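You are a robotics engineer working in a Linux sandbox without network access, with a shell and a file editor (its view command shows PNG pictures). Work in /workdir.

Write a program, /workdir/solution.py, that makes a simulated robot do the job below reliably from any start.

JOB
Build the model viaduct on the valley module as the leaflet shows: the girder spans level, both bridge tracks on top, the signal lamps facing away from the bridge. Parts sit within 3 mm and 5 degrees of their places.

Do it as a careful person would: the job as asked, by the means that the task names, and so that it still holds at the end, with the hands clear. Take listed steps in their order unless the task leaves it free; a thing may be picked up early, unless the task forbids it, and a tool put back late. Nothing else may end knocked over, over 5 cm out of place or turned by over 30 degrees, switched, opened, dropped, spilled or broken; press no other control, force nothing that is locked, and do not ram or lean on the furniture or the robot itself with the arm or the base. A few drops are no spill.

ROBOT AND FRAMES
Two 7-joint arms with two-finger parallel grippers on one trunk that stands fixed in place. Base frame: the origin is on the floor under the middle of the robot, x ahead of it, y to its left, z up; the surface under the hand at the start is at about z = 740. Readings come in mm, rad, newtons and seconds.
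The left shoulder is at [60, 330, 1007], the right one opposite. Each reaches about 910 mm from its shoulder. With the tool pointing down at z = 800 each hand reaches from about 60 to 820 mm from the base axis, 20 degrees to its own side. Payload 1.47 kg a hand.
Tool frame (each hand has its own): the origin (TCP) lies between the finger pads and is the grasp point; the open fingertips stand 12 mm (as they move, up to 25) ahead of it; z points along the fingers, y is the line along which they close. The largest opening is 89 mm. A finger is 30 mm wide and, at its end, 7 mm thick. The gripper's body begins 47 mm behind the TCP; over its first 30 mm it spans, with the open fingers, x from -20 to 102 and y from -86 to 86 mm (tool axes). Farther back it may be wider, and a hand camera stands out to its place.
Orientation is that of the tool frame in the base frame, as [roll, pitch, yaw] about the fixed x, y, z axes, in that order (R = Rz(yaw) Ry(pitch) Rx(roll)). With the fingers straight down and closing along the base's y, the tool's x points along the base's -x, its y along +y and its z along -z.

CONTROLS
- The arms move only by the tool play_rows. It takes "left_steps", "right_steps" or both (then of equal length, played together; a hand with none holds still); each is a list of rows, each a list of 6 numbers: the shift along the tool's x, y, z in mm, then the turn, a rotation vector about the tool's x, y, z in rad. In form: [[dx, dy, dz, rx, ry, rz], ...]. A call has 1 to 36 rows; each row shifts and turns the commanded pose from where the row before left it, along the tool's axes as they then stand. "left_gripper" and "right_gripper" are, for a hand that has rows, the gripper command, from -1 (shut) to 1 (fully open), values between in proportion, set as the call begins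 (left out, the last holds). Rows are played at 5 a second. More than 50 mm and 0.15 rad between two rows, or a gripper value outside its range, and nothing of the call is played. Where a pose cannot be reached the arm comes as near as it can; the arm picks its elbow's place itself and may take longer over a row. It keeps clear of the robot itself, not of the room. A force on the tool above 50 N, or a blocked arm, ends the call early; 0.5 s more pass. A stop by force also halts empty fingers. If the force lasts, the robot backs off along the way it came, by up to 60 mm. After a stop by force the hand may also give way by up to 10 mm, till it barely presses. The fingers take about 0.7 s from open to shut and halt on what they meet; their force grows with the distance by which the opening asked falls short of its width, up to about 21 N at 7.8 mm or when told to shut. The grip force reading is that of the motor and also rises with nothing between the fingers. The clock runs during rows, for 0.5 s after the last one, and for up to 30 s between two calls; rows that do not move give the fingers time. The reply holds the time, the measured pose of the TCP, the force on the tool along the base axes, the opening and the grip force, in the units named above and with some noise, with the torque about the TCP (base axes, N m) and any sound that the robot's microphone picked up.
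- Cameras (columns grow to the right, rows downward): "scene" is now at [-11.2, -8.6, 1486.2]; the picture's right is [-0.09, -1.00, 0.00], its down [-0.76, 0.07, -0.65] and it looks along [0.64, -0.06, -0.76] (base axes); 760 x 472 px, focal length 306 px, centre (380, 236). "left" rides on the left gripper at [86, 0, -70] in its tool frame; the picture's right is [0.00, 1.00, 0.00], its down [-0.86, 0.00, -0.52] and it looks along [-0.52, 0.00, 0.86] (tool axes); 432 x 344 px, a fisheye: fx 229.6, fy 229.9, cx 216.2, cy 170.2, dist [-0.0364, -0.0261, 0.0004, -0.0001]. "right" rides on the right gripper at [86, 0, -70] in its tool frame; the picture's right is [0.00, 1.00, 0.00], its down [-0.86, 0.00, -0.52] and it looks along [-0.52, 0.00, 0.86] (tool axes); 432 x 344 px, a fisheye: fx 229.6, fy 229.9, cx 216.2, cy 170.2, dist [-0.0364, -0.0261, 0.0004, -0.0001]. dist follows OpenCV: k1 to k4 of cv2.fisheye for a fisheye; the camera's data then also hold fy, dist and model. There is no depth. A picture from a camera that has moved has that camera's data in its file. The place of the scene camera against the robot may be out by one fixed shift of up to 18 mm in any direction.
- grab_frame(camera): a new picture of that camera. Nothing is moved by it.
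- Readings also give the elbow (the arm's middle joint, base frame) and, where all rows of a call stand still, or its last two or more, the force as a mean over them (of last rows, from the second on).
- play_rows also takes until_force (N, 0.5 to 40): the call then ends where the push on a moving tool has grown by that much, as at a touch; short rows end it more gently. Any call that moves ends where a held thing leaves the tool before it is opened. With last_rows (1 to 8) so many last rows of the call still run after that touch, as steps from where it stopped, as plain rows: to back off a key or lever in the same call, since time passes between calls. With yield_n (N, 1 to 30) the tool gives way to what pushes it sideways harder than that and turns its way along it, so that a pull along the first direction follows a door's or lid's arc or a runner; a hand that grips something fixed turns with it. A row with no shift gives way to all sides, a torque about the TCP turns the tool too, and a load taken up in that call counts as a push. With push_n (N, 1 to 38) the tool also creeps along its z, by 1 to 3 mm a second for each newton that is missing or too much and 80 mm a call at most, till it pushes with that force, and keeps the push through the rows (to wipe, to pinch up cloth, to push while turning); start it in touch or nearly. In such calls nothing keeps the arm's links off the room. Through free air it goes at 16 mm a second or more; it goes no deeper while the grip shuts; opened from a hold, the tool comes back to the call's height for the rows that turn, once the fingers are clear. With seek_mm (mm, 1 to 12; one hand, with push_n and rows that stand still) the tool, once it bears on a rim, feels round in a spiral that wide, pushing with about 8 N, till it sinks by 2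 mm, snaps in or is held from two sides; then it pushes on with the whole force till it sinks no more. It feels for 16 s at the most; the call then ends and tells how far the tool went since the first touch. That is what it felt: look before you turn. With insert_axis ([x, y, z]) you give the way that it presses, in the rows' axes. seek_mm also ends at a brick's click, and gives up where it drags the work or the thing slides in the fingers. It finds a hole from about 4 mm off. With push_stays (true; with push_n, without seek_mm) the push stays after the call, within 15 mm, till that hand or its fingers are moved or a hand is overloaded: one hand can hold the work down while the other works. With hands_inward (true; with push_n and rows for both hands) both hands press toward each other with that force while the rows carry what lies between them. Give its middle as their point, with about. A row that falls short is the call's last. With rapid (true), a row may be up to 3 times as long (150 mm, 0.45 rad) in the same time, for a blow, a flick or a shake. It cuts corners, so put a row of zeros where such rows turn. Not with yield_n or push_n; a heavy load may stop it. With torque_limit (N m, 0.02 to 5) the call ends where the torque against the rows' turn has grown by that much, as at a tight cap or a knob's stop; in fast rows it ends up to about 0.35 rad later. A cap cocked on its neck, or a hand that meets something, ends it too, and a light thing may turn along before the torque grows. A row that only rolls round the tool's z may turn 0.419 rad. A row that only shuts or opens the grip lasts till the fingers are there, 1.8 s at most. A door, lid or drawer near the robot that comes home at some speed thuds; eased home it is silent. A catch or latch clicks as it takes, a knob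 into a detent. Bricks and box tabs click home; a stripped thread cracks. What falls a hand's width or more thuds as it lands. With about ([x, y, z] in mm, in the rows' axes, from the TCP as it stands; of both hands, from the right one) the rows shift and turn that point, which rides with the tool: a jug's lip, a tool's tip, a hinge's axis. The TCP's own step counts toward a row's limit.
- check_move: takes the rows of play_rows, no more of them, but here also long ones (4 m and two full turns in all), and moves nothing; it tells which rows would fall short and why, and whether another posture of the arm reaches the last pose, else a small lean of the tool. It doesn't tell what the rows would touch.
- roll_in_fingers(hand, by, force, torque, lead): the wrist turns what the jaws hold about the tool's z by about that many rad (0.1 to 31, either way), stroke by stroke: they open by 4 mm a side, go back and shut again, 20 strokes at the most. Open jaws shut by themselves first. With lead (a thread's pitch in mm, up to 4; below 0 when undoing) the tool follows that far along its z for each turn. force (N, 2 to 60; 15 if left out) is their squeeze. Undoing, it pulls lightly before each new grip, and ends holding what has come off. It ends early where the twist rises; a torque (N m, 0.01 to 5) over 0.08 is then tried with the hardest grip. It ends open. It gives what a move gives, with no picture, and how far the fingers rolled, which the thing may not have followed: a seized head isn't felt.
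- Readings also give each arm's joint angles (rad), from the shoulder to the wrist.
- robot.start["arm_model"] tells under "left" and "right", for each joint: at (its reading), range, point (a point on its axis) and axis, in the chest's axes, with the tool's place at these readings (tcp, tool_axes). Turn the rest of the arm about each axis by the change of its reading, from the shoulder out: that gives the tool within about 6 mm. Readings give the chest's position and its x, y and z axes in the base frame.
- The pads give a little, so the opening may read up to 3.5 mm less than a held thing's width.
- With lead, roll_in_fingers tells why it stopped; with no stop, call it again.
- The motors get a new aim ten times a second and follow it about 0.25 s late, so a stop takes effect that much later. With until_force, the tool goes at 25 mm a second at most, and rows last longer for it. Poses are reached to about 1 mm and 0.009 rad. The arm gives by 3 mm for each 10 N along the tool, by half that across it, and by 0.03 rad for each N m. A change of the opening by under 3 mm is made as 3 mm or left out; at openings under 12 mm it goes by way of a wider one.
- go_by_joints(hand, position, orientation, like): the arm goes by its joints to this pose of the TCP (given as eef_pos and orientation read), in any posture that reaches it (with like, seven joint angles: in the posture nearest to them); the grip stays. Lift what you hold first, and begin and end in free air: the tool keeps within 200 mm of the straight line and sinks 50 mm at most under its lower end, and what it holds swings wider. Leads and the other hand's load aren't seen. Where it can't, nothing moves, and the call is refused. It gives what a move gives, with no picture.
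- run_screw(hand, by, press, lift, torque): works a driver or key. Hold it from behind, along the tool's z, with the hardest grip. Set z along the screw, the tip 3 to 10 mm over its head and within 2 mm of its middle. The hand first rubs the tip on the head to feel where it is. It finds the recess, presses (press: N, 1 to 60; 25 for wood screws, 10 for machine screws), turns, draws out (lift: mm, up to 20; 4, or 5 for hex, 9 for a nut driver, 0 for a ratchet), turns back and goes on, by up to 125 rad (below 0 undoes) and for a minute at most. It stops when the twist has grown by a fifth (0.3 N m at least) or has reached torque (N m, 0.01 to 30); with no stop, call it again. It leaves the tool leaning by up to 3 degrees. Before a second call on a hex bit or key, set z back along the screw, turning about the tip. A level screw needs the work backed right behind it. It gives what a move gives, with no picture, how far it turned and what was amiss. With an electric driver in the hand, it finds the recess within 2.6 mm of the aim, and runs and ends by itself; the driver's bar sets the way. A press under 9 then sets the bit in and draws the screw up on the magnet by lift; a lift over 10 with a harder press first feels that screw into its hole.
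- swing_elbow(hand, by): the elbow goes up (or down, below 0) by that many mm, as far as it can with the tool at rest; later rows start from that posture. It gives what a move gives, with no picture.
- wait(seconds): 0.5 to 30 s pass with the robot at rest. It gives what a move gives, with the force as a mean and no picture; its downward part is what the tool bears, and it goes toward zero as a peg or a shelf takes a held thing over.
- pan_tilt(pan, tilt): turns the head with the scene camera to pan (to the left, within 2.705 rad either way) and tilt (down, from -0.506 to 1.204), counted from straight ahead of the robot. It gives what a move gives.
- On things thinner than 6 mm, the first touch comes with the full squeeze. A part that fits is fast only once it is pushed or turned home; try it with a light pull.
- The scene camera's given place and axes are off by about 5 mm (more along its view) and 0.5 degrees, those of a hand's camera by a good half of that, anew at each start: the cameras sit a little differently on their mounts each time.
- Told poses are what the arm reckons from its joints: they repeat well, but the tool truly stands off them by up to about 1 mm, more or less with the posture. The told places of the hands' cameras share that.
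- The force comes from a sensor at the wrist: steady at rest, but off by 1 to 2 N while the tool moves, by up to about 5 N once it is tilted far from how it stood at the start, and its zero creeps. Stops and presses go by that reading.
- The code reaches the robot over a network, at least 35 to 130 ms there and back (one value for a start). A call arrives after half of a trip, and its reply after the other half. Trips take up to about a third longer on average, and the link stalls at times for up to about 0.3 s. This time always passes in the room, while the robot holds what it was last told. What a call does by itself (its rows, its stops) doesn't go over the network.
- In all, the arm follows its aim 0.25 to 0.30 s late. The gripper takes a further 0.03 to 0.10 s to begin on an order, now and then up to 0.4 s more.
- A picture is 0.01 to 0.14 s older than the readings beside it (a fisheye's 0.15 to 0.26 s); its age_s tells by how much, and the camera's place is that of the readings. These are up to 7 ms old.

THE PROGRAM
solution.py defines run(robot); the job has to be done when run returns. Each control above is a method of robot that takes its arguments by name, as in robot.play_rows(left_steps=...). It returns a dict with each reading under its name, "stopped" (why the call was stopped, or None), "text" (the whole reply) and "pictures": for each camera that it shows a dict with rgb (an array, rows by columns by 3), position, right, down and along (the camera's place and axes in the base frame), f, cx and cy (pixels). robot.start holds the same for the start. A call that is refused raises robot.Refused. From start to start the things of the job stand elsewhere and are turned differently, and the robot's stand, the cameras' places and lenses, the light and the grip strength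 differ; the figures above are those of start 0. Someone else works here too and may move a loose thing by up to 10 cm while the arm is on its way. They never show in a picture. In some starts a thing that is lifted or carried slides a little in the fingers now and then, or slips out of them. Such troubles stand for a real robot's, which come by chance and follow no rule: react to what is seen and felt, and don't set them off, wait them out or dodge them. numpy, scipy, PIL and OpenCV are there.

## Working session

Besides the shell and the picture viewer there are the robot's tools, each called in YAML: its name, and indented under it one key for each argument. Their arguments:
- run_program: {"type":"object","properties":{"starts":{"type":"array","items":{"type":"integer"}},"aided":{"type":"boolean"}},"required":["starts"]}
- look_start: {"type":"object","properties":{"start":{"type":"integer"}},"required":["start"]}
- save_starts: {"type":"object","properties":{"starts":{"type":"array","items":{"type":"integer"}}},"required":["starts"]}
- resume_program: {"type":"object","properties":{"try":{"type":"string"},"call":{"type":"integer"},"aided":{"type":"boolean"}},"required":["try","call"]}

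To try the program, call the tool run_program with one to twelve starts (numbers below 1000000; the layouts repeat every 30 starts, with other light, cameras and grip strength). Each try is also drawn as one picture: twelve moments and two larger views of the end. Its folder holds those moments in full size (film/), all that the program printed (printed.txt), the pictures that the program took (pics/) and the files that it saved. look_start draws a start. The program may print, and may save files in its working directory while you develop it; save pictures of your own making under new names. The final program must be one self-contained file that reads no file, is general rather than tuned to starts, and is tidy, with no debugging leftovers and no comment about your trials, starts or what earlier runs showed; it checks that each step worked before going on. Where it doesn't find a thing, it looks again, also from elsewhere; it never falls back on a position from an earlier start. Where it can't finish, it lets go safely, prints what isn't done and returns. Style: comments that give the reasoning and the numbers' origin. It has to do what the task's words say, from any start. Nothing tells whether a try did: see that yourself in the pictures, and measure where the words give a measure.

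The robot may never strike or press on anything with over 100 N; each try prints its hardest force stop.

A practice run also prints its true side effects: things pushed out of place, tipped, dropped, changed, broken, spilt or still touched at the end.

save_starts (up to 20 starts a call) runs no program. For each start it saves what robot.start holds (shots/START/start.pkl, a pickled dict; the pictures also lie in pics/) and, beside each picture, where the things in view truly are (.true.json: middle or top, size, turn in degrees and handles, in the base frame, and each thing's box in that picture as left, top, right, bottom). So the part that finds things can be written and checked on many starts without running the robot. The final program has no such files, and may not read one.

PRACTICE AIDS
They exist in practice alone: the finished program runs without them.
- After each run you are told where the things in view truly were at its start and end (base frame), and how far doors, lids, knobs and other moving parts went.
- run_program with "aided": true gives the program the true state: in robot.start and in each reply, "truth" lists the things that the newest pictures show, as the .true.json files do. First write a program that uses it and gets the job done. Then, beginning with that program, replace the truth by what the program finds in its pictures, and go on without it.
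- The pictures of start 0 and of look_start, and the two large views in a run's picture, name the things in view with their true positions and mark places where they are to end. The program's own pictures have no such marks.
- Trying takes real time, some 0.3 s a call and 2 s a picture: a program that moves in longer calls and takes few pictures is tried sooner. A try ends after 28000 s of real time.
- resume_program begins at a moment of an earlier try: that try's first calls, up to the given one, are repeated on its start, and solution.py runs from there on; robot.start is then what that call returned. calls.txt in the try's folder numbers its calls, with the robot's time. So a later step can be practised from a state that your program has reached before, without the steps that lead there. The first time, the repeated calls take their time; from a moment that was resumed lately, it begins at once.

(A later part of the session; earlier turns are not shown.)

run_program:
  starts: [80,81,82,83,84,85,86,87,88,89]

```text
start 80: the program ran to its end; ended at 1205 s after 724 calls; force stops 0; side effects: none; picture: runs/044_start80/film.png
truly, at the start (base frame, mm): short stone pier middle [660.0, -324.0, 774.0], turned -74.0 degrees; tall stone pier middle [517.0, 251.0, 790.0], turned -10.0 degrees; medium stone pier middle [597.0, 306.0, 782.0], turned 140.0 degrees; stone abutment middle [545.0, 141.0, 770.0], turned -21.0 degrees; bridge track middle [468.0, 68.0, 745.0], turned -93.0 degrees; track signal middle [517.0, 84.0, 781.0], turned 150.0 degrees; stone abutment middle [478.0, -389.0, 770.0], turned 16.0 degrees; bridge track middle [467.0, -167.0, 745.0], turned -95.0 degrees; track signal middle [475.0, -325.0, 781.0], turned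 172.0 degrees; girder span middle [681.0, 262.0, 750.0], turned -26.0 degrees; girder span middle [540.0, -61.0, 750.0], turned 103.0 degrees; girder span middle [602.0, -395.0, 750.0], turned 176.0 degrees; girder span middle [540.0, -305.0, 750.0], turned -106.0 degrees; valley module middle [647.0, -40.0, 808.0], turned -90.0 degrees; green plug middle [478.0, -490.0, 746.0], turned -90.0 degrees; green lead middle [364.0, -519.0, 743.0]
truly, at the end (base frame, mm): short stone pier middle [647.0, 47.0, 820.0], turned -90.0 degrees; tall stone pier middle [647.0, -41.0, 804.0], turned -90.0 degrees; medium stone pier middle [647.0, -129.0, 812.0], turned -90.0 degrees; stone abutment middle [647.0, 136.0, 842.0], turned 90.0 degrees; bridge track middle [647.0, 49.0, 868.0], turned -90.0 degrees; track signal middle [614.0, 169.0, 909.0], turned 90.0 degrees; stone abutment middle [647.0, -216.0, 842.0], turned -90.0 degrees; bridge track middle [648.0, -129.0, 868.0], turned -90.0 degrees; track signal middle [680.0, -249.0, 909.0], turned -91.0 degrees; girder span middle [647.0, 92.0, 858.0], turned -90.0 degrees; girder span middle [647.0, 3.0, 858.0], turned 90.0 degrees; girder span middle [647.0, -172.0, 858.0], turned 90.0 degrees; girder span middle [647.0, -84.0, 858.0], turned -90.0 degrees; green lead middle [364.0, -519.0, 743.0]; green plug middle [478.0, -490.0, 746.0], turned -90.0 degrees; green plug middle [478.0, -548.0, 746.0], turned -90.0 degrees
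the abutment slipped out of the fingers

start 81: the program ran to its end; ended at 902 s after 567 calls; force stops 0; side effects: none; picture: runs/044_start81/film.png
truly, at the start (base frame, mm): short stone pier middle [592.0, -304.0, 774.0], turned 5.0 degrees; tall stone pier middle [687.0, 215.0, 790.0], turned -88.0 degrees; medium stone pier middle [616.0, 234.0, 782.0], turned -48.0 degrees; stone abutment middle [508.0, -54.0, 770.0], turned -38.0 degrees; bridge track middle [456.0, 75.0, 745.0], turned -90.0 degrees; track signal middle [512.0, 244.0, 781.0], turned 144.0 degrees; stone abutment middle [542.0, -325.0, 770.0], turned 178.0 degrees; bridge track middle [437.0, -139.0, 745.0], turned -92.0 degrees; track signal middle [505.0, -339.0, 781.0], turned 180.0 degrees; girder span middle [728.0, 304.0, 750.0], turned -26.0 degrees; girder span middle [531.0, 305.0, 750.0], turned -160.0 degrees; girder span middle [710.0, -344.0, 750.0], turned -141.0 degrees; girder span middle [500.0, -173.0, 750.0], turned -91.0 degrees; valley module middle [597.0, -40.0, 808.0], turned -90.0 degrees; viaduct leaflet middle [732.0, -40.0, 885.0], turned -90.0 degrees; wheelset middle [480.0, 374.0, 754.0], turned -90.0 degrees
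truly, at the end (base frame, mm): short stone pier middle [597.0, 48.0, 820.0], turned -90.0 degrees; tall stone pier middle [597.0, -40.0, 804.0], turned -90.0 degrees; medium stone pier middle [597.0, -129.0, 812.0], turned 90.0 degrees; stone abutment middle [597.0, 136.0, 842.0], turned 90.0 degrees; bridge track middle [598.0, 48.0, 868.0], turned -90.0 degrees; track signal middle [564.0, 169.0, 909.0], turned 90.0 degrees; stone abutment middle [597.0, -216.0, 842.0], turned -90.0 degrees; bridge track middle [598.0, -129.0, 868.0], turned -90.0 degrees; track signal middle [630.0, -249.0, 909.0], turned -90.0 degrees; girder span middle [597.0, 4.0, 858.0], turned -90.0 degrees; girder span middle [597.0, 92.0, 858.0], turned -90.0 degrees; girder span middle [597.0, -172.0, 858.0], turned -90.0 degrees; girder span middle [597.0, -84.0, 858.0], turned -90.0 degrees; green lead middle [314.0, -519.0, 743.0]; green plug middle [428.0, -490.0, 746.0], turned -90.0 degrees; green plug middle [428.0, -548.0, 746.0], turned -90.0 degrees

start 82: the program ran to its end; ended at 1103 s after 693 calls; force stops 0; side effects: none; picture: runs/044_start82/film.png
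truly, at the start (base frame, mm): short stone pier middle [662.0, -422.0, 774.0], turned 52.0 degrees; tall stone pier middle [507.0, 144.0, 790.0], turned 48.0 degrees; medium stone pier middle [650.0, 194.0, 782.0], turned 29.0 degrees; stone abutment middle [566.0, 142.0, 770.0], turned -175.0 degrees; bridge track middle [458.0, -42.0, 745.0], turned -89.0 degrees; track signal middle [511.0, 47.0, 781.0], turned 174.0 degrees; stone abutment middle [592.0, -438.0, 770.0], turned -98.0 degrees; bridge track middle [477.0, -237.0, 745.0], turned -98.0 degrees; track signal middle [457.0, -352.0, 781.0], turned 170.0 degrees; girder span middle [559.0, 43.0, 750.0], turned -87.0 degrees; girder span middle [518.0, -79.0, 750.0], turned -87.0 degrees; girder span middle [543.0, -264.0, 750.0], turned -93.0 degrees; girder span middle [492.0, -463.0, 750.0], turned 52.0 degrees; valley module middle [647.0, -140.0, 808.0], turned -90.0 degrees; wheelset middle [530.0, 274.0, 754.0], turned -90.0 degrees; wheelset middle [530.0, 318.0, 754.0], turned -90.0 degrees
truly, at the end (base frame, mm): short stone pier middle [647.0, -52.0, 820.0], turned 90.0 degrees; tall stone pier middle [647.0, -140.0, 804.0], turned 90.0 degrees; medium stone pier middle [647.0, -228.0, 812.0], turned 90.0 degrees; stone abutment middle [647.0, 36.0, 842.0], turned 90.0 degrees; bridge track middle [647.0, -52.0, 868.0], turned -90.0 degrees; track signal middle [614.0, 69.0, 909.0], turned 90.0 degrees; stone abutment middle [647.0, -316.0, 842.0], turned -90.0 degrees; bridge track middle [647.0, -229.0, 868.0], turned -90.0 degrees; track signal middle [680.0, -349.0, 909.0], turned -88.0 degrees; girder span middle [647.0, -8.0, 858.0], turned 90.0 degrees; girder span middle [647.0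, -96.0, 858.0], turned -90.0 degrees; girder span middle [647.0, -184.0, 858.0], turned -90.0 degrees; girder span middle [647.0, -272.0, 858.0], turned 90.0 degrees; green lead middle [364.0, -619.0, 743.0]; green plug middle [478.0, -590.0, 746.0], turned -90.0 degrees; wheelset middle [530.0, 406.0, 754.0], turned -90.0 degrees
the girder span has been moved

start 83: the program ran to its end; ended at 1900 s after 1149 calls; force stops 0; side effects: none; picture: runs/044_start83/film.png
truly, at the start (base frame, mm): short stone pier middle [581.0, -381.0, 774.0], turned -76.0 degrees; tall stone pier middle [546.0, 294.0, 790.0], turned 150.0 degrees; medium stone pier middle [618.0, 217.0, 782.0], turned -96.0 degrees; stone abutment middle [463.0, 282.0, 770.0], turned -28.0 degrees; bridge track middle [485.0, 70.0, 745.0], turned -98.0 degrees; track signal middle [545.0, 113.0, 781.0], turned -156.0 degrees; stone abutment middle [803.0, -325.0, 770.0], turned -127.0 degrees; bridge track middle [487.0, -130.0, 745.0], turned -89.0 degrees; track signal middle [484.0, -296.0, 781.0], turned 170.0 degrees; girder span middle [559.0, 188.0, 750.0], turned -78.0 degrees; girder span middle [543.0, 33.0, 750.0], turned -91.0 degrees; girder span middle [555.0, -106.0, 750.0], turned -95.0 degrees; girder span middle [559.0, -234.0, 750.0], turned -93.0 degrees; valley module middle [647.0, -40.0, 808.0], turned -90.0 degrees; green plug middle [478.0, -490.0, 746.0], turned -90.0 degrees; green lead middle [364.0, -519.0, 743.0]
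truly, at the end (base frame, mm): short stone pier middle [647.0, 47.0, 820.0], turned 90.0 degrees; tall stone pier middle [647.0, -41.0, 804.0], turned 90.0 degrees; medium stone pier middle [647.0, -128.0, 812.0], turned -89.0 degrees; stone abutment middle [647.0, 136.0, 842.0], turned 90.0 degrees; bridge track middle [647.0, 48.0, 868.0], turned -90.0 degrees; track signal middle [614.0, 168.0, 909.0], turned 90.0 degrees; stone abutment middle [647.0, -216.0, 842.0], turned -90.0 degrees; bridge track middle [647.0, -129.0, 868.0], turned -90.0 degrees; track signal middle [680.0, -250.0, 909.0], turned -91.0 degrees; girder span middle [647.0, 91.0, 858.0], turned -90.0 degrees; girder span middle [647.0, 4.0, 858.0], turned 90.0 degrees; girder span middle [647.0, -84.0, 858.0], turned 90.0 degrees; girder span middle [647.0, -172.0, 858.0], turned -90.0 degrees; green lead middle [364.0, -519.0, 743.0]; green plug middle [478.0, -490.0, 746.0], turned -90.0 degrees; green plug middle [478.0, -548.0, 746.0], turned -90.0 degrees
the abutment slipped out of the fingers
the signal slipped out of the fingers
the signal has been moved
the signal did not follow the fingers
the signal did not follow the fingers

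start 84: the program ran to its end; ended at 941 s after 590 calls; force stops 0; side effects: none; picture: runs/044_start84/film.png
truly, at the start (base frame, mm): short stone pier middle [426.0, -361.0, 774.0], turned -57.0 degrees; tall stone pier middle [507.0, 215.0, 790.0], turned 13.0 degrees; medium stone pier middle [722.0, 300.0, 782.0], turned -94.0 degrees; stone abutment middle [491.0, 156.0, 770.0], turned -170.0 degrees; bridge track middle [419.0, 65.0, 745.0], turned 91.0 degrees; track signal middle [522.0, 105.0, 781.0], turned -177.0 degrees; stone abutment middle [602.0, -376.0, 770.0], turned -64.0 degrees; bridge track middle [440.0, -146.0, 745.0], turned -95.0 degrees; track signal middle [420.0, -301.0, 781.0], turned 154.0 degrees; girder span middle [522.0, 300.0, 750.0], turned 25.0 degrees; girder span middle [501.0, 21.0, 750.0], turned 72.0 degrees; girder span middle [508.0, -149.0, 750.0], turned -91.0 degrees; girder span middle [526.0, -332.0, 750.0], turned 72.0 degrees; valley module middle [597.0, -40.0, 808.0], turned -90.0 degrees; green plug middle [428.0, -490.0, 746.0], turned -90.0 degrees; viaduct leaflet middle [732.0, -40.0, 885.0], turned -90.0 degrees
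truly, at the end (base frame, mm): short stone pier middle [597.0, 47.0, 820.0], turned 90.0 degrees; tall stone pier middle [597.0, -41.0, 804.0], turned 90.0 degrees; medium stone pier middle [597.0, -128.0, 812.0], turned -90.0 degrees; stone abutment middle [597.0, 136.0, 842.0], turned 90.0 degrees; bridge track middle [598.0, 48.0, 868.0], turned 90.0 degrees; track signal middle [564.0, 169.0, 909.0], turned 91.0 degrees; stone abutment middle [597.0, -216.0, 842.0], turned -90.0 degrees; bridge track middle [597.0, -129.0, 868.0], turned -90.0 degrees; track signal middle [630.0, -250.0, 909.0], turned -90.0 degrees; girder span middle [597.0, 91.0, 858.0], turned 90.0 degrees; girder span middle [597.0, 4.0, 858.0], turned 90.0 degrees; girder span middle [597.0, -84.0, 858.0], turned -90.0 degrees; girder span middle [597.0, -172.0, 858.0], turned 90.0 degrees; green lead middle [314.0, -519.0, 743.0]; green plug middle [428.0, -490.0, 746.0], turned -90.0 degrees; green plug middle [428.0, -548.0, 746.0], turned -90.0 degrees

start 85: the program ran to its end; ended at 1074 s after 677 calls; force stops 0; side effects: none; picture: runs/044_start85/film.png
truly, at the start (base frame, mm): short stone pier middle [546.0, -180.0, 774.0], turned -125.0 degrees; tall stone pier middle [700.0, 255.0, 790.0], turned -12.0 degrees; medium stone pier middle [549.0, 192.0, 782.0], turned 102.0 degrees; stone abutment middle [586.0, 307.0, 770.0], turned -35.0 degrees; bridge track middle [493.0, 58.0, 745.0], turned -92.0 degrees; track signal middle [551.0, 147.0, 781.0], turned -156.0 degrees; stone abutment middle [525.0, -390.0, 770.0], turned -44.0 degrees; bridge track middle [475.0, -144.0, 745.0], turned -84.0 degrees; track signal middle [462.0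, -296.0, 781.0], turned -156.0 degrees; girder span middle [772.0, 323.0, 750.0], turned 170.0 degrees; girder span middle [550.0, 43.0, 750.0], turned -89.0 degrees; girder span middle [691.0, -375.0, 750.0], turned -56.0 degrees; girder span middle [537.0, -317.0, 750.0], turned 180.0 degrees; valley module middle [647.0, -40.0, 808.0], turned -90.0 degrees; viaduct leaflet middle [782.0, -40.0, 885.0], turned -90.0 degrees; green plug middle [478.0, -490.0, 746.0], turned -90.0 degrees
truly, at the end (base frame, mm): short stone pier middle [647.0, 48.0, 820.0], turned -90.0 degrees; tall stone pier middle [647.0, -41.0, 804.0], turned -90.0 degrees; medium stone pier middle [647.0, -129.0, 812.0], turned 90.0 degrees; stone abutment middle [647.0, 136.0, 842.0], turned 90.0 degrees; bridge track middle [648.0, 49.0, 868.0], turned -90.0 degrees; track signal middle [614.0, 168.0, 909.0], turned 89.0 degrees; stone abutment middle [647.0, -216.0, 842.0], turned -90.0 degrees; bridge track middle [648.0, -129.0, 868.0], turned -90.0 degrees; track signal middle [680.0, -250.0, 909.0], turned -91.0 degrees; girder span middle [647.0, 92.0, 858.0], turned 90.0 degrees; girder span middle [647.0, 4.0, 858.0], turned -90.0 degrees; girder span middle [647.0, -172.0, 858.0], turned -90.0 degrees; girder span middle [647.0, -84.0, 858.0], turned -90.0 degrees; green lead middle [364.0, -519.0, 743.0]; green plug middle [478.0, -490.0, 746.0], turned -90.0 degrees; green plug middle [478.0, -548.0, 746.0], turned -90.0 degrees
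the tall pier does not go in

start 86: the program ran to its end; ended at 915 s after 594 calls; force stops 0; side effects: none; picture: runs/044_start86/film.png
truly, at the start (base frame, mm): short stone pier middle [650.0, -331.0, 774.0], turned 98.0 degrees; tall stone pier middle [567.0, 256.0, 790.0], turned -132.0 degrees; medium stone pier middle [739.0, 222.0, 782.0], turned 158.0 degrees; stone abutment middle [636.0, 270.0, 770.0], turned 132.0 degrees; bridge track middle [468.0, 60.0, 745.0], turned -88.0 degrees; track signal middle [509.0, 176.0, 781.0], turned 172.0 degrees; stone abutment middle [585.0, -362.0, 770.0], turned -128.0 degrees; bridge track middle [481.0, -140.0, 745.0], turned -91.0 degrees; track signal middle [456.0, -276.0, 781.0], turned -154.0 degrees; girder span middle [556.0, 138.0, 750.0], turned -83.0 degrees; girder span middle [554.0, 0.0, 750.0], turned -90.0 degrees; girder span middle [545.0, -229.0, 750.0], turned -116.0 degrees; girder span middle [497.0, -361.0, 750.0], turned -99.0 degrees; valley module middle [647.0, -40.0, 808.0], turned -90.0 degrees; viaduct leaflet middle [782.0, -40.0, 885.0], turned -90.0 degrees; green plug middle [478.0, -490.0, 746.0], turned -90.0 degrees
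truly, at the end (base frame, mm): short stone pier middle [647.0, 48.0, 820.0], turned 90.0 degrees; tall stone pier middle [647.0, -40.0, 804.0], turned -90.0 degrees; medium stone pier middle [647.0, -128.0, 812.0], turned 90.0 degrees; stone abutment middle [647.0, 136.0, 842.0], turned 90.0 degrees; bridge track middle [647.0, 49.0, 868.0], turned -90.0 degrees; track signal middle [614.0, 169.0, 909.0], turned 90.0 degrees; stone abutment middle [647.0, -216.0, 842.0], turned -90.0 degrees; bridge track middle [647.0, -129.0, 868.0], turned -90.0 degrees; track signal middle [680.0, -250.0, 909.0], turned -89.0 degrees; girder span middle [647.0, 92.0, 858.0], turned -90.0 degrees; girder span middle [647.0, 4.0, 858.0], turned -90.0 degrees; girder span middle [647.0, -84.0, 858.0], turned -90.0 degrees; girder span middle [647.0, -172.0, 858.0], turned -90.0 degrees; green lead middle [364.0, -519.0, 743.0]; green plug middle [478.0, -490.0, 746.0], turned -90.0 degrees; green plug middle [478.0, -548.0, 746.0], turned -90.0 degrees

start 87: the program ran to its end; ended at 1988 s after 1181 calls; force stops 0; side effects: none; picture: runs/044_start87/film.png
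truly, at the start (base frame, mm): short stone pier middle [620.0, -375.0, 774.0], turned -65.0 degrees; tall stone pier middle [711.0, 244.0, 790.0], turned -123.0 degrees; medium stone pier middle [620.0, 235.0, 782.0], turned -67.0 degrees; stone abutment middle [489.0, 253.0, 770.0], turned -46.0 degrees; bridge track middle [477.0, 78.0, 745.0], turned -89.0 degrees; track signal middle [465.0, 199.0, 781.0], turned -161.0 degrees; stone abutment middle [540.0, -273.0, 770.0], turned -177.0 degrees; bridge track middle [492.0, -133.0, 745.0], turned -99.0 degrees; track signal middle [544.0, -345.0, 781.0], turned 170.0 degrees; girder span middle [530.0, 165.0, 750.0], turned -85.0 degrees; girder span middle [545.0, 30.0, 750.0], turned -96.0 degrees; girder span middle [557.0, -173.0, 750.0], turned -83.0 degrees; girder span middle [486.0, -349.0, 750.0], turned -75.0 degrees; green plug middle [478.0, -490.0, 746.0], turned -90.0 degrees; green lead middle [364.0, -519.0, 743.0]; green plug middle [478.0, -548.0, 746.0], turned -90.0 degrees
truly, at the end (base frame, mm): short stone pier middle [647.0, 48.0, 820.0], turned 90.0 degrees; tall stone pier middle [647.0, -40.0, 804.0], turned -90.0 degrees; medium stone pier middle [647.0, -129.0, 812.0], turned -90.0 degrees; stone abutment middle [647.0, 136.0, 842.0], turned 90.0 degrees; bridge track middle [647.0, 49.0, 868.0], turned -90.0 degrees; track signal middle [614.0, 168.0, 909.0], turned 90.0 degrees; stone abutment middle [647.0, -216.0, 842.0], turned -90.0 degrees; bridge track middle [647.0, -129.0, 868.0], turned -90.0 degrees; track signal middle [680.0, -249.0, 909.0], turned -90.0 degrees; girder span middle [647.0, 92.0, 858.0], turned -90.0 degrees; girder span middle [647.0, 4.0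, 858.0], turned -90.0 degrees; girder span middle [647.0, -84.0, 858.0], turned -90.0 degrees; girder span middle [647.0, -172.0, 858.0], turned -90.0 degrees; green lead middle [364.0, -519.0, 743.0]; green plug middle [478.0, -490.0, 746.0], turned -90.0 degrees; green plug middle [478.0, -548.0, 746.0], turned -90.0 degrees
the short pier slipped out of the fingers
the girder span does not sit right
the bridge track slipped out of the fingers
no girder span was found
the bridge track slipped out of the fingers
the bridge track does not sit right

start 88: the program ran to its end; ended at 1127 s after 715 calls; force stops 0; side effects: none; picture: runs/044_start88/film.png
truly, at the start (base frame, mm): short stone pier middle [550.0, -244.0, 774.0], turned -102.0 degrees; tall stone pier middle [545.0, 141.0, 790.0], turned -133.0 degrees; medium stone pier middle [748.0, 218.0, 782.0], turned 100.0 degrees; stone abutment middle [710.0, 174.0, 770.0], turned 88.0 degrees; bridge track middle [477.0, 14.0, 745.0], turned -90.0 degrees; track signal middle [537.0, 199.0, 781.0], turned 161.0 degrees; stone abutment middle [559.0, -359.0, 770.0], turned 25.0 degrees; bridge track middle [471.0, -180.0, 745.0], turned -92.0 degrees; track signal middle [482.0, -330.0, 781.0], turned 173.0 degrees; girder span middle [627.0, 218.0, 750.0], turned 153.0 degrees; girder span middle [549.0, 33.0, 750.0], turned -106.0 degrees; girder span middle [546.0, -152.0, 750.0], turned -72.0 degrees; girder span middle [477.0, -413.0, 750.0], turned 78.0 degrees; valley module middle [647.0, -90.0, 808.0], turned -90.0 degrees; green plug middle [478.0, -540.0, 746.0], turned -90.0 degrees
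truly, at the end (base frame, mm): short stone pier middle [647.0, -2.0, 820.0], turned -90.0 degrees; tall stone pier middle [647.0, -90.0, 804.0], turned -90.0 degrees; medium stone pier middle [647.0, -179.0, 812.0], turned 90.0 degrees; stone abutment middle [647.0, 85.0, 842.0], turned 90.0 degrees; bridge track middle [647.0, -2.0, 868.0], turned -90.0 degrees; track signal middle [614.0, 119.0, 909.0], turned 89.0 degrees; stone abutment middle [647.0, -266.0, 842.0], turned -90.0 degrees; bridge track middle [648.0, -179.0, 868.0], turned -90.0 degrees; track signal middle [680.0, -300.0, 909.0], turned -91.0 degrees; girder span middle [647.0, 42.0, 858.0], turned 90.0 degrees; girder span middle [647.0, -46.0, 858.0], turned -90.0 degrees; girder span middle [647.0, -134.0, 858.0], turned -90.0 degrees; girder span middle [647.0, -223.0, 858.0], turned 90.0 degrees; green lead middle [364.0, -569.0, 743.0]; green plug middle [478.0, -540.0, 746.0], turned -90.0 degrees; wheelset middle [530.0, 456.0, 754.0], turned -90.0 degrees
the short pier slipped out of the fingers
the girder span has been moved

start 89: the program ran to its end; ended at 1161 s after 735 calls; force stops 0; side effects: none; picture: runs/044_start89/film.png
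truly, at the start (base frame, mm): short stone pier middle [651.0, -318.0, 774.0], turned 73.0 degrees; tall stone pier middle [582.0, 301.0, 790.0], turned -148.0 degrees; medium stone pier middle [721.0, 285.0, 782.0], turned -95.0 degrees; stone abutment middle [662.0, 274.0, 770.0], turned -172.0 degrees; bridge track middle [411.0, 77.0, 745.0], turned -90.0 degrees; track signal middle [515.0, 187.0, 781.0], turned -161.0 degrees; stone abutment middle [512.0, -302.0, 770.0], turned 84.0 degrees; bridge track middle [425.0, -124.0, 745.0], turned -96.0 degrees; track signal middle [453.0, -289.0, 781.0], turned 166.0 degrees; girder span middle [469.0, 68.0, 750.0], turned -90.0 degrees; girder span middle [472.0, 270.0, 750.0], turned -134.0 degrees; girder span middle [511.0, -204.0, 750.0], turned 84.0 degrees; girder span middle [495.0, -379.0, 750.0], turned -163.0 degrees; valley module middle [597.0, -40.0, 808.0], turned -90.0 degrees; viaduct leaflet middle [732.0, -40.0, 885.0], turned -90.0 degrees; green plug middle [428.0, -490.0, 746.0], turned -90.0 degrees
truly, at the end (base frame, mm): short stone pier middle [597.0, 48.0, 820.0], turned -90.0 degrees; tall stone pier middle [597.0, -40.0, 804.0], turned -90.0 degrees; medium stone pier middle [597.0, -128.0, 812.0], turned -90.0 degrees; stone abutment middle [597.0, 136.0, 842.0], turned 90.0 degrees; bridge track middle [598.0, 49.0, 868.0], turned -90.0 degrees; track signal middle [564.0, 169.0, 909.0], turned 91.0 degrees; stone abutment middle [597.0, -216.0, 842.0], turned -90.0 degrees; bridge track middle [597.0, -129.0, 868.0], turned -90.0 degrees; track signal middle [630.0, -249.0, 909.0], turned -90.0 degrees; girder span middle [598.0, 4.0, 858.0], turned -90.0 degrees; girder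 span middle [598.0, 92.0, 858.0], turned -90.0 degrees; girder span middle [597.0, -84.0, 858.0], turned 90.0 degrees; girder span middle [597.0, -172.0, 858.0], turned -90.0 degrees; green lead middle [314.0, -519.0, 743.0]; green plug middle [428.0, -490.0, 746.0], turned -90.0 degrees; green plug middle [428.0, -548.0, 746.0], turned -90.0 degrees
the medium pier slipped out of the fingers
the girder span slipped out of the fingers
```

```bash
cd /workdir; md5sum final_a.py runs/042_start61/solution.py runs/043_start70/solution.py runs/044_start80/solution.py; python3 notes.py 044_start8{0,2,3,5,7,8,9}
```

```text
e48f15a23a594d5ecfe41f7e211cbe61  final_a.py
0eca70739811e4624e5e67f3aba57a01  runs/042_start61/solution.py
e48f15a23a594d5ecfe41f7e211cbe61  runs/043_start70/solution.py
0eca70739811e4624e5e67f3aba57a01  runs/044_start80/solution.py
start80: <S > abul24/20T#21 <the abutment slipped out of the fingers#24> <S abu0.67[-0.0,1.0,0.0] abu0.70[0.0,1.0,0.0] P P P 0.24 0.23 0.65> abul0/0T#59 abul24/30T#63 SLID['-0.0 -2.3 -10.7'] hold 0.45 LEFT(0.3 -3.5 -0.4|-0.2 0.6 0.3|0.67) abul38/0#70 SLID['-2.4 0.3 -3.7'] . . . medl24/20#98 SLID['0.2 -1.9 -0.8'] . . . . . . . . <S gir[0.8 0.7]0.53T>
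start82: <S > abul38/10T#21 . abur38/10T#34 . . . . girl3/10T#67 girr28/20#73 conf [0.87, 0.16] <the girder span has been moved#75> <S > . . . . brir31/0#127 SLID['0.6 -0.1 0.8'] . . sigr14/0#148 SLID['2.8 0.4 -0.5'] <S >
start83: <S > abul38/0#21 SLID['-1.2 -0.2 -2.3', '-1.2 -0.0 -3.1'] abur38/20T#29 hold 0.45 <the abutment slipped out of the fingers#32> <S abu0.78[-1.0,-0.0,0.0] 0.78> abur0/20T#54 abur38/10T#58 SLID['2.3 0.7 1.2'] abur38/30T#64 SLID['2.4 -0.5 -0.9'] . . tall38/20#84 stuck 5.9 . . . . . . . . <the signal slipped out of the fingers#147> <S sig0.74[-0.1,1.0,0.0] 0.76> sigl0/35T#169 near 0.35 <the signal has been moved#170> <S sig0.73[-0.1,1.0,-0.0] 0.70> sigl0/35T#192 LEFT(16.2 0.9 1.8|2.4 6.3 5.0|0.58) LEFT(14.9 1.9 2.6|4.1 8.9 8.2|0.52) <the signal did not follow the fingers#198> <S sig0.76[1.0,0.0,-0.1] 0.74> sigr0/35T#220 LEFT(-1.3 0.9 0.8|2.4 -5.6 -1.8|0.18) LEFT(0.4 4.9 -0.6|-0.1 3.5 3.3|0.16) <the signal did not follow the fingers#226> <S sig0.79[0.0,-1.0,0.0] 0.76> sigl3/60T#248 sigr8/45T#254 SLID['1.9 -6.2 -3.0'] hold 0.5 LEFT(0.2 5.5 -0.6|0.2 0.1 1.0|0.78) . . <S >
start85: <S > abul38/0#21 stuck 6.2 abur38/0#29 SLID['-0.4 1.0 -0.4'] . tall24/10#43 stuck 6.9,4.3,7.0,6.6,4.3,4.0,6.6,6.9 SLID['2.2 2.2 -1.7'] <the tall pier does not go in#55> <S > . . . . . . . . sigl14/0#138 stuck 6.4 . <S >
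start87: <S > . abur38/10T#28 SLID['-0.1 1.5 -0.6'] abur38/0#35 SLID['-1.0 1.1 1.6'] . <the short pier slipped out of the fingers#45> <S > shor24/10#65 SLID['-0.5 1.1 -1.6'] LEFT(-0.6 -0.7 0.6|-0.1 0.5 0.1|0.60) . . . girr28/20#95 stuck 7.2 LEFT(1.4 3.9 -1.3|1.9 -0.5 -0.2|0.63) <the girder span does not sit right> girl28/2#104 conf [0.47] hold 0.43 girr3/10#111 SLID['1.4 -0.6 2.0'] . . <the bridge track slipped out of the fingers#131> <S > . brir31/0#158 LEFT(2.5 0.7 0.2|0.2 0.2 -0.0|0.65) sigl14/0#165 stuck 6.5 . <S gir[2.8 0.8]0.63F P P P P P P P P 0.50 0.50 0.50 0.50 0.50 0.50 0.50 0.50> <no girder span was found#219> <S 0.71> brir31/10T#241 SLID['1.4 1.0 -0.1'] LEFT(0.2 -2.7 1.8|0.9 -0.0 -0.1|0.65) LEFT(0.2 -2.3 -0.3|13.0 -1.7 -0.8|0.79) . <the bridge track slipped out of the fingers#252> <S bri0.59 0.69> brir31/1#274 SLID['2.1 0.1 -1.8'] LEFT(-2.9 0.6 0.2|0.1 -0.7 0.0|0.69) <the bridge track does not sit right> . <S >
start88: <S > abul38/0T#21 . . . <the short pier slipped out of the fingers#44> <S > . . . . . girr28/0#100 conf [0.83, 0.2] <the girder span has been moved#102> <S > . . . . sigl14/0#152 stuck 0.6 . <S >
start89: <S > . abur38/20#28 SLID['-2.2 0.3 -2.4'] shor38/0#35 SLID['-0.2 0.4 -2.2'] . . <the medium pier slipped out of the fingers#52> <S > . . . . <the girder span slipped out of the fingers#98> <S > girl3/10T#118 . girr28/0#132 SLID['0.6 0.2 1.6'] . . . sigr14/0#162 SLID['-0.3 0.4 -2.8'] <S >
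```

```bash
cd /workdir; awk '/#95/,0' runs/044_start87/notes.txt | cut -c1-330 | grep -v '^  built [a-z ]*\[[01]\.[0-9] [0-9.]*\] 0.[6-9][0-9] True$' | sed -e 's/| near [a-z ]*0\.[5-9][0-9]//g' | head -90
```

```text
MOVE girder span right 1.10 28 20.01 True 634.30 | #95  
  confirm girder span [2.3 0.1] 0.83 | #96
  confirm girder span [0.3 0.1] 0.79
  shut 28.10 28.20 [-0.3 -0.5 0.6] | #97 | hold [-0.2 -0.4 1.2] [-0.1 -0.3 0.0] 0.76  | #98 | hold [-0.3 -0.2 1.1] [0.1 0.2 0.1] 0.70  | off [-0.3 -1.4 36.0] [4.3 -0.9 1.4]
  down 30 [-0.1 -0.2 29.0] False [0.2 -0.4 0.4] [0.0 40.0 20.0] | #99 | hold [-0.4 -0.1 1.2] [0.0 -0.0 0.0] 0.73  | off [-0.5 -0.1 29.5] [3.8 -5.1 1.1]
  down 12 [-0.1 0.3 12.0] False [0.0 -0.3 0.7] [-20.0 0.0 10.0] | #100 | hold [-0.6 -0.4 1.0] [0.0 -0.4 -0.0] 0.71  | off [0.6 -0.1 12.2] [4.0 -11.6 -1.2]
  down -1.50 [0.6 0.1 7.2] True [0.2 -0.4 1.7] [-20.0 0.0 10.0] | #101 | hold [-0.6 0.1 1.3] [-0.1 -0.3 0.0] 0.72  | off [0.2 -0.1 12.0] [-6.4 -5.4 -3.1]
  down -1.50 [-0.2 1.6 1.5] False [-1.0 -0.2 4.5] [-40.0 70.0 0.0] | #102 | #103
  left [1.4 3.9 -1.3] [1.9 -0.5 -0.2] 0.63
PRINT the girder span does not sit right
MOVE girder span left 0.36 28 2.00 True 696.20 | #104 | near girder span 0.47
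  confirm girder span [0.8 0.1] 0.47
  shut 28.10 28.10 [0.5 0.2 0.5] | #105 | hold [0.5 0.3 -0.2] [0.2 0.0 0.2] 0.50  | #106 | hold [0.4 0.1 0.1] [-0.1 -0.4 0.2] 0.44  | off [0.6 0.5 34.6] [-0.3 -4.7 1.1]
  down 30 [-0.3 0.5 30.0] False [-0.2 0.4 -0.2] [-50.0 -40.0 0.0] | #107 | hold [-0.7 0.2 0.2] [-0.3 -0.6 0.4] 0.43  | off [-0.6 0.2 30.3] [-4.4 -6.8 3.8]
  down 12 [0.0 0.2 11.1] False [-0.3 0.4 -0.2] [-50.0 -50.0 0.0] | #108 | hold [0.0 -0.0 0.3] [-0.1 -0.4 0.1] 0.44  | off [0.6 -0.1 11.3] [0.6 -3.5 -0.5]
  down -1.50 [-0.1 0.7 -2.3] False [-0.4 0.8 -0.6] [-90.0 -30.0 0.0] | #109 | #110
  left [-0.5 -0.3 0.1] [-0.0 -0.2 -0.0] 0.81
MOVE girder span right 1.69 3.10 10.03 True 740.60 | #111  
  confirm girder span [0.5 0.1] 0.85 | #112
  confirm girder span [0.8 0.1] 0.82
  shut 2.70 24.90 [-0.2 -0.5 0.7] | #113 | hold [0.8 -1.0 1.4] [-0.5 -0.9 0.2] 0.83  | #114 | hold [1.4 -0.6 2.0] [-0.1 -1.3 0.0] 0.80 SLID | off [0.6 -1.4 36.0] [-3.7 -21.2 8.7] | #115 | hold [-0.2 0.0 -0.1] [-0.0 0.1 -0.1] 0.81  | off [-0.0 0.2 35.6] [-0.9 2.2 2.1]
  down 30 [-0.0 0.2 30.5] False [-0.2 -0.1 0.5] [10.0 -10.0 20.0] | #116 | hold [-0.3 -0.0 0.2] [0.1 0.0 -0.0] 0.82  | off [0.1 -0.2 30.6] [0.3 0.6 5.0]
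  down 12 [0.3 0.0 11.5] False [-0.3 -0.1 0.7] [20.0 -30.0 20.0] | #117 | hold [-0.6 0.2 0.2] [-0.1 -0.1 -0.0] 0.82  | off [-0.0 0.1 11.7] [-1.5 -1.5 4.3]
  down -1.50 [-0.1 -0.2 0.2] False [-0.8 0.1 3.8] [140.0 10.0 30.0] | #118 | #119
  left [0.5 -0.3 0.7] [0.4 0.3 -0.2] 0.85
MOVE girder span right 1.23 28 19.99 True 793.50 | #120  
  confirm girder span [0.8 0.2] 0.85 | #121
  confirm girder span [0.5 0.0] 0.87
  shut 28.10 27.90 [-0.1 -0.3 0.9] | #122 | hold [0.3 -0.6 0.2] [0.2 0.0 -0.5] 0.83  | #123 | hold [0.2 -0.4 0.2] [0.2 -0.1 -0.6] 0.74  | off [0.3 -1.0 35.2] [6.8 1.8 0.6]
  down 30 [-0.1 0.3 30.2] False [-0.6 0.1 0.6] [0.0 -70.0 30.0] | #124 | hold [0.4 -0.6 0.4] [0.0 -0.5 -0.5] 0.72  | off [0.7 -0.2 29.8] [4.0 -3.9 2.0]
  down 12 [0.6 0.2 12.1] False [0.1 -0.3 0.7] [70.0 40.0 0.0] | #125 | hold [-0.0 -0.5 0.4] [0.3 -0.0 -0.4] 0.72  | off [-0.2 -0.3 12.4] [8.5 4.0 4.7]
  down -1.50 [0.4 0.3 0.0] False [-0.9 -0.4 2.8] [70.0 -50.0 10.0] | #126 | #127
  left [-0.1 -0.2 0.1] [0.5 -0.1 0.1] 0.81
MOVE bridge track left 1.14 30.80 0.04 True 839.90 | #128  
  confirm bridge track [0.3 0.0] 0.80 | #129
  confirm bridge track [0.4 0.0] 0.87
  shut 30.80 27.80 [-0.7 0.5 -0.2] | #130 | hold [0.1 -0.3 0.2] [-0.1 0.2 0.1] 0.83 
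PRINT call 514 play_rows stopped in row 10 (left hand): the held thing left the tool; the commanded pose is now the measured  [477.2 76.9 880.6] [330.2 -469.9 1080.4]
PRINT call 514 ['heard: thud']
PRINT the bridge track slipped out of the fingers | #131 | #132 | #133 | #134 | #135 | #136 | #137 | #138 | #139 | #140 | #141 | #142 | #143 | #144 | #145 | #146 | #147 | #148 | #149 | #150
survey 20 [647.4 -39.9] -0.00 0.77
  found signal 0.80 [465.6 198.9 740.4] [0.0 -0.0 1.0]
  found signal 0.75 [544.0 -343.6 740.5] [-0.0 0.0 1.0]
  found bridge track 0.69 [471.0 75.9 740.3] [0.0 -0.0 1.0]
  found bridge track 0.66 [491.8 -132.0 741.5] [0.0 -0.0 1.0]
  built short pier [2.4 1.9] 0.68 True
  built girder span [2.2 0.6] 0.69 True
MOVE bridge track left 1.14 30.80 0.22 True 944.90 | #151  
  confirm bridge track [0.3 0.1] 0.80 | #152
  confirm bridge track [0.4 0.0] 0.86
  shut 30.80 27.80 [-0.5 0.4 0.2] | #153 | hold [-0.2 -0.6 0.1] [0.0 0.5 0.2] 0.83  | #154 | hold [-0.1 -0.6 -0.0] [0.0 0.5 0.2] 0.80  | off [0.1 -0.6 35.2] [-1.1 6.2 3.8]
  down 16 [0.8 -0.5 16.4] False [-0.4 0.5 0.0] [-60.0 -80.0 10.0] | #155 | hold [0.1 -0.4 0.2] [0.1 0.5 0.1] 0.81  | off [-0.3 -0.1 16.2] [-2.2 6.3 2.4]
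  down -1.50 [-0.1 0.8 1.1] False [-0.7 -0.5 2.8] [150.0 -40.0 40.0] | #156 | #157
  left [0.2 -0.2 0.3] [0.4 -0.3 0.3] 0.73
MOVE bridge track right 1.14 30.80 0.30 True 1008.90 | #158 
  confirm bridge track [1.5 0.1] 0.81 | #159
  confirm bridge track [0.5 0.1] 0.83
  shut 30.80 27.80 [0.4 -0.2 0.7] | #160 | hold [-0.2 -0.1 -0.3] [-0.2 0.3 -0.0] 0.81  | #161 | hold [-0.2 -0.4 -0.2] [-0.3 0.3 -0.0] 0.83  | off [-0.3 -1.0 34.2] [-8.4 1.6 -3.8]
  down 16 [-0.0 -0.2 15.9] False [0.1 -0.4 0.1] [20.0 30.0 -10.0] | #162 | hold [-0.3 -0.1 -0.1] [-0.3 0.3 -0.1] 0.82  | off [-0.2 0.1 16.4] [-8.8 3.1 -3.5]
  down -1.50 [0.1 -1.1 -0.3] False [0.5 -0.1 2.0] [90.0 140.0 10.0] | #163 | #164
  left [2.5 0.7 0.2] [0.2 0.2 -0.0] 0.65
MOVE signal left 0.42 14 0.03 True 1057.30 | #165 
  confirm signal [0.2 0.3] 0.72 | #166
  confirm signal [0.1 0.5] 0.69
  shut 14.00 27.90 [-0.7 0.9 -0.1] | #167 | hold [0.2 -0.5 -0.0] [-0.3 -0.3 0.5] 0.61  | #168 | hold [1.0 -0.9 0.1] [-0.2 -0.2 0.4] 0.73  | off [1.4 -0.9 35.2] [-4.7 -8.2 8.9]
  down 14 [0.1 -0.4 13.9] False [-0.6 0.7 0.0] [-80.0 -110.0 0.0] | #169 | hold [1.2 -0.6 -0.1] [-0.1 -0.7 0.4] 0.75  | off [-0.1 0.2 13.9] [-3.5 -16.7 9.1]
  down -1.50 [0.3 0.3 6.5] True [-0.9 0.8 0.0] [-20.0 -80.0 10.0] | #170 | hold [1.2 -0.6 -0.0] [-0.2 -0.6 0.4] 0.77  | off [0.2 -0.4 14.1] [-4.9 -14.2 7.9]
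  down -1.50 [-0.1 0.5 0.7] False [-1.5 1.0 3.1] [-60.0 -50.0 10.0] | #171 | #172
  left [-0.6 0.4 1.6] [-0.4 0.1 -1.5] 0.70
MOVE signal right 0.42 14 0.05 True 1110.40 | #173 
  confirm signal [1.9 1.1] 0.83 | #174
  confirm signal [0.1 0.4] 0.78
  shut 14.00 27.70 [0.3 -0.2 0.8] | #175 | hold [0.3 0.3 -0.1] [0.5 -0.3 -0.8] 0.63  | #176 | hold [1.0 0.6 -0.1] [0.4 -0.7 -0.9] 0.68  | off [0.3 1.3 35.2] [7.4 -13.9 -23.4] | #177 | hold [0.5 0.5 0.1] [0.4 -0.1 -1.0] 0.68  | off [-0.4 -0.2 35.5] [-0.3 9.7 -2.4]
  down 14 [-0.6 0.4 13.5] False [0.0 -0.2 0.6] [-20.0 20.0 0.0] | #178 | hold [0.2 0.8 0.1] [0.3 0.0 -1.0] 0.66  | off [-0.9 -0.3 14.0] [-0.8 12.1 -1.3]
  down -1.50 [0.1 0.4 0.6] False [-1.0 -0.7 5.4] [10.0 120.0 0.0] | #179 | #180
  left [-0.3 0.1 0.8] [-0.1 -0.1 3.1] 0.73 | #181 | #182 | #183 | #184 | #185 | #186 | #187 | #188 | #189 | #190 | #191 | #192 | #193 | #194 | #195 | #196 | #197 | #198 | #199 | #200
survey 20 [647.6 -39.8] -0.00 0.76
  built short pier [2.0 1.8] 0.71 True
  built medium pier [0.9 1.0] 0.58 True
  built girder span [1.1 0.7] 0.58 True
  built girder span [1.7 1.7] 0.57 True
  built girder span [2.8 0.8] 0.63 False
  left [0.0 0.0 0.0] [0.0 0.0 0.0] 0.50
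  left [0.0 0.0 0.0] [0.0 0.0 0.0] 0.50
  built bridge track [0.9 0.6] 0.59 True
  found girder span 0.75 [642.6 -173.1 852.4] [-0.0 -0.1 1.0]
  left [0.0 -0.0 -0.0] [0.0 0.0 0.0] 0.50
  left [0.0 -0.0 -0.0] [0.0 0.0 0.0] 0.50
  place [645.3 -301.8 752.0] | #201 | #202 | #203
  place [741.5 -125.9 856.0] | #204 | #205 | #206
```

```bash
cd /workdir; awk '/#206/,0' runs/044_start87/notes.txt | cut -c1-260 | sed -e 's/| near [a-z ]*0\.[5-9][0-9]//g' -e 's/\(| #[0-9]* \)\{4,\}/| … /g' | grep -v '^  left \[-\?0.0 -\?0.0 -\?0.0\]' | head -70; cat sh.py dev.py | head -80
```

```text
  place [741.5 -125.9 856.0] | #204 | #205 | #206
  place [761.3 -261.9 760.0] | #207 | #208 | #209
  found girder span 0.75 [642.6 -173.1 852.4] [-0.0 -0.1 1.0]
  place [749.5 -81.9 880.0] | #210 | #211 | #212
  place [731.4 -199.9 824.0] | #213 | #214 | #215
  place [615.5 -99.7 760.0] | #216 | #217 | #218
  found girder span 0.75 [642.6 -173.1 852.4] [-0.0 -0.1 1.0]
  place [645.3 -241.8 748.0]
  place [615.4 -155.7 764.0]
PRINT no girder span was found | … | #238
survey 20 [647.4 -39.8] -0.00 0.76
  found girder span 0.83 [651.4 -171.2 845.3] [0.0 0.0 1.0] | #239 | #240
  left [-1.9 7.0 2.6] [-13.2 3.7 -1.5] 0.71
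  built abutment [1.7 1.5] 0.73 True
  built abutment [2.2 2.3] 0.69 True
  built short pier [2.3 2.0] 0.68 True
  built tall pier [1.4 1.5] 0.63 True
  built medium pier [1.5 2.8] 0.66 True
  built girder span [0.7 0.7] 0.63 True
  built girder span [1.0 0.6] 0.59 True
  built girder span [0.4 1.2] 0.58 True
  built bridge track [0.8 0.3] 0.71 True
  built bridge track [0.8 0.6] 0.58 True
  built signal [1.4 1.3] 0.74 True
  built signal [0.9 0.2] 0.62 True
MOVE bridge track right 1.34 30.80 10.00 False 1575.80 | #241 
  confirm bridge track [1.6 0.4] 0.64 | #242
  confirm bridge track [1.5 0.2] 0.58
  shut 30.80 27.70 [-0.4 -0.3 0.6] | #243 | hold [1.4 0.4 0.0] [0.1 -0.1 -0.1] 0.85  | #244 | hold [1.4 1.0 -0.1] [0.2 -0.5 -0.1] 0.84 SLID | off [1.7 0.5 115.0] [3.2 -9.2 0.5]
  down [0.1 1.2 0.3] | #245 | #246
  left [0.2 -2.7 1.8] [0.9 -0.0 -0.1] 0.65 | #247 | #248
  left [0.2 -2.3 -0.3] [13.0 -1.7 -0.8] 0.79
MOVE bridge track right 1.14 30.80 0.00 True 1632.40 | #249 
  confirm bridge track [2.2 0.1] 0.81 | #250
  confirm bridge track [0.4 0.1] 0.87
  shut 30.80 27.50 [0.5 -0.3 0.4] | #251 | hold [-0.1 0.7 0.6] [0.0 -0.2 -0.3] 0.87 
PRINT call 965 go_by_joints stopped (right hand): the held thing left the tool; the commanded pose is now the measured one [330.6 469.9 1080.1] [646.2 -127.0 924.9]
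PRINT the bridge track slipped out of the fingers | … | #271
survey 20 [647.4 -39.8] -0.00 0.77
  found bridge track 0.59 [644.2 -131.1 866.9] [-0.0 0.0 1.0] | #272 | #273
  left [1.0 -0.0 2.3] [-1.2 -0.1 -0.1] 0.69
  built abutment [1.7 1.2] 0.77 True
  built abutment [2.9 3.3] 0.70 True
  built short pier [1.9 1.8] 0.73 True
  built tall pier [0.9 0.9] 0.61 True
  built medium pier [2.1 2.3] 0.61 True
  built girder span [0.8 0.5] 0.63 True
  built girder span [0.2 0.8] 0.58 True
  built girder span [0.5 0.5] 0.68 True
  built bridge track [0.8 0.2] 0.72 True
  built signal [1.3 1.1] 0.75 True
  built signal [0.7 0.3] 0.70 True
  built girder span [0.5 0.5] 0.68 True
MOVE bridge track right 1.67 30.80 1.38 True 1785.80 | #274 
  confirm bridge track [1.5 0.1] 0.79 | #275
  confirm bridge track [1.4 0.1] 0.77
  shut 30.80 28.10 [0.2 0.0 0.7] | #276 | hold [1.9 -0.1 -1.8] [-0.3 -0.1 -0.1] 0.86  | #277 | hold [2.1 0.1 -1.8] [-0.3 -0.3 -0.1] 0.89 SLID | off [2.4 -0.8 32.6] [-3.7 -1.7 -1.7]
  down 16 [-0.2 0.0 16.0] False [0.0 -0.1 0.1] [0.0 20.0 10.0] | #278 | hold [-0.2 -0.2 -0.1] [-0.2 0.1 -0.0] 0.87  | off [-0.1 0.0 15.7] [-6.9 0.0 -1.6]
  down -1.50 [-0.1 -0.8 0.1] False [-0.2 0.9 2.7] [-140.0 70.0 -10.0] | #279 | #280
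  left [-2.9 0.6 0.2] [0.1 -0.7 0.0] 0.69
PRINT the bridge track does not sit right
MOVE bridge track right 1.36 30.80 0.66 True 1829.40 | #281 
  confirm bridge track [0.9 0.1] 0.68 | #282
  confirm bridge track [0.8 0.2] 0.69
  shut 30.80 27.60 [0.4 -0.1 0.7] | #283 | hold [0.1 -0.3 0.2] [0.1 0.4 -0.2] 0.72  | #284 | hold [0.5 -0.2 -0.0] [0.1 0.2 -0.1] 0.73  | off [0.8 -0.8 34.9] [2.9 2.1 -0.5]
  down 16 [0.2 -0.3 15.8] False [0.0 0.0 0.0] [-20.0 20.0 10.0] | #285 | hold [0.0 -0.0 0.2] [-0.0 0.3 -0.2] 0.72  | off [-1.0 -0.4 16.5] [-0.1 3.5 -0.9]
  down -1.50 [1.0 -0.9 3.5] False [-0.8 -0.8 5.7] [550.0 40.0 60.0] | #286 | hold [0.1 0.0 0.1] [0.1 0.0 -0.0] 0.72  | off [-0.8 -0.1 11.2] [-0.4 0.6 0.9]
  down -1.50 [1.0 0.4 3.3] False [-0.7 -1.0 5.6] [540.0 20.0 60.0] | #287 | hold [0.6 -0.2 -0.0] [0.0 0.0 -0.2] 0.73  | off [0.5 -0.4 11.5] [0.9 2.0 -0.2]
  down -1.50 [0.3 -2.7 0.3] False [-0.4 -0.1 2.0] [40.0 -40.0 0.0] | #288 | #289
  left [0.4 0.7 -1.1] [-0.3 -0.1 -0.0] 0.69 | … | #309
import sys
exec(open('/workdir/dev.py').read())
show(rec(sys.argv[1]),eval(sys.argv[2]),**eval('dict('+(sys.argv[3] if len(sys.argv)>3 else '')+')'))
import glob,pickle,vz,time
for _f in sorted(glob.glob('/workdir/src/[a-y]_*.py')): exec(compile(open(_f).read(),_f,'exec'))
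np.set_printoptions(precision=1,suppress=True,linewidth=160)
def wire(im,v,solid,T,s,col=(0,255,0)):
    for b in solid.blocks:
        for i,j,_,_ in EDGES:
            P=apply(T,b[i]+np.outer(np.linspace(0,1,12),b[j]-b[i])); C=apply(inv(v.place),P)
            if C[:,2].min()<5: continue
            cv2.polylines(im,[((v.project(P)+.5)*s*16).astype(np.int32)],False,col,1,cv2.LINE_AA,4)
def canvas(v,s=2): return cv2.resize(v.rgb.astype(np.uint8),None,fx=s,fy=s,interpolation=cv2.INTER_CUBIC)
def dots(im,g,x,s):
    if len(g.points):
        for p,q in zip(g.pixels(x),g.support(x)): cv2.circle(im,tuple(((p+.5)*s*16).astype(int)),18,(int(255*(1-q)),int(255*q),0),-1,cv2.LINE_AA,4)
KINDS={'short stone pier':SHORT,'medium stone pier':MEDIUM,'tall stone pier':TALL,'stone abutment':ABUTMENT,'girder span':SPAN,'bridge track':TRACK,'track signal':SIGNAL}
class H_:
    def __init__(s,n): s.name=n; s.correction=np.zeros(6)
def load_views(run):
    L=pickle.load(open(run+'/log.pkl','rb')); H={n:H_(n) for n in('left','right')}; V=[]; T={}
    for tag,cam,o,r in L:
        for t in o.get('truth',[]):
            if t['name'] in KINDS: T[tuple(t['centre'])]=(KINDS[t['name']],on_table(*t['centre'][:2],t['yaw']))
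        v=View(o['pictures'][cam]); v.tag=tag
        if cam=='scene': S=v; continue
        v.hand=H[cam]; v.in_front=[(gripper(round(r[cam+'_width'])),v.told@inv(MOUNT))]; V.append(v)
    return S,V,H,list(T.values())
def yaw(T): return np.degrees(np.arctan2(T[1,0],T[0,0]))
BYNAME={k.name:k for k in KINDS.values()}
class Rec(dict):
    def __missing__(r,key):
        assert key=='view'
        v=View(r['pic']); v.tool=r['tool']; v.place=nudged(v.told,r['corr']); v.in_front=[(gripper(r['opening']),v.told@inv(MOUNT))]; v.hand=_HH[r['hand']]
        if KEEP: r['view']=v
        return v
_HH={n:H_(n) for n in('left','right')}; KEEP=False
def rec(run): return [Rec(r) for r in pickle.load(open(f'/workdir/runs/{run}/rec.pkl','rb'))]
def show(R,idx,name='a',s=1.5,n=3,over=True,crop=None):
    ims=[]
    for i in idx:
        r=R[i]; v=r['view']; im=canvas(v,s)
        if over and r['held']: wire(im,v,BYNAME[r['held']].hull,v.tool@r['hold'],s,(255,255,0))
        im=np.ascontiguousarray(im[::-1,::-1])
        if crop: im=np.ascontiguousarray(im[int(crop[1]*s):int(crop[3]*s),int(crop[0]*s):int(crop[2]*s)])
        cv2.putText(im,str(i),(5,20),0,.7,(0,255,255),2); ims.append(im)
    vz.save(name,vz.tile(ims,n))
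def note(*a): pass
def truths(R,idx):
    T={}
    for i in idx:
        for t in R[i]['truth'] or []:
            if t['name'] in KINDS: T[tuple(t['centre'])]=t
    return list(T.values())
```

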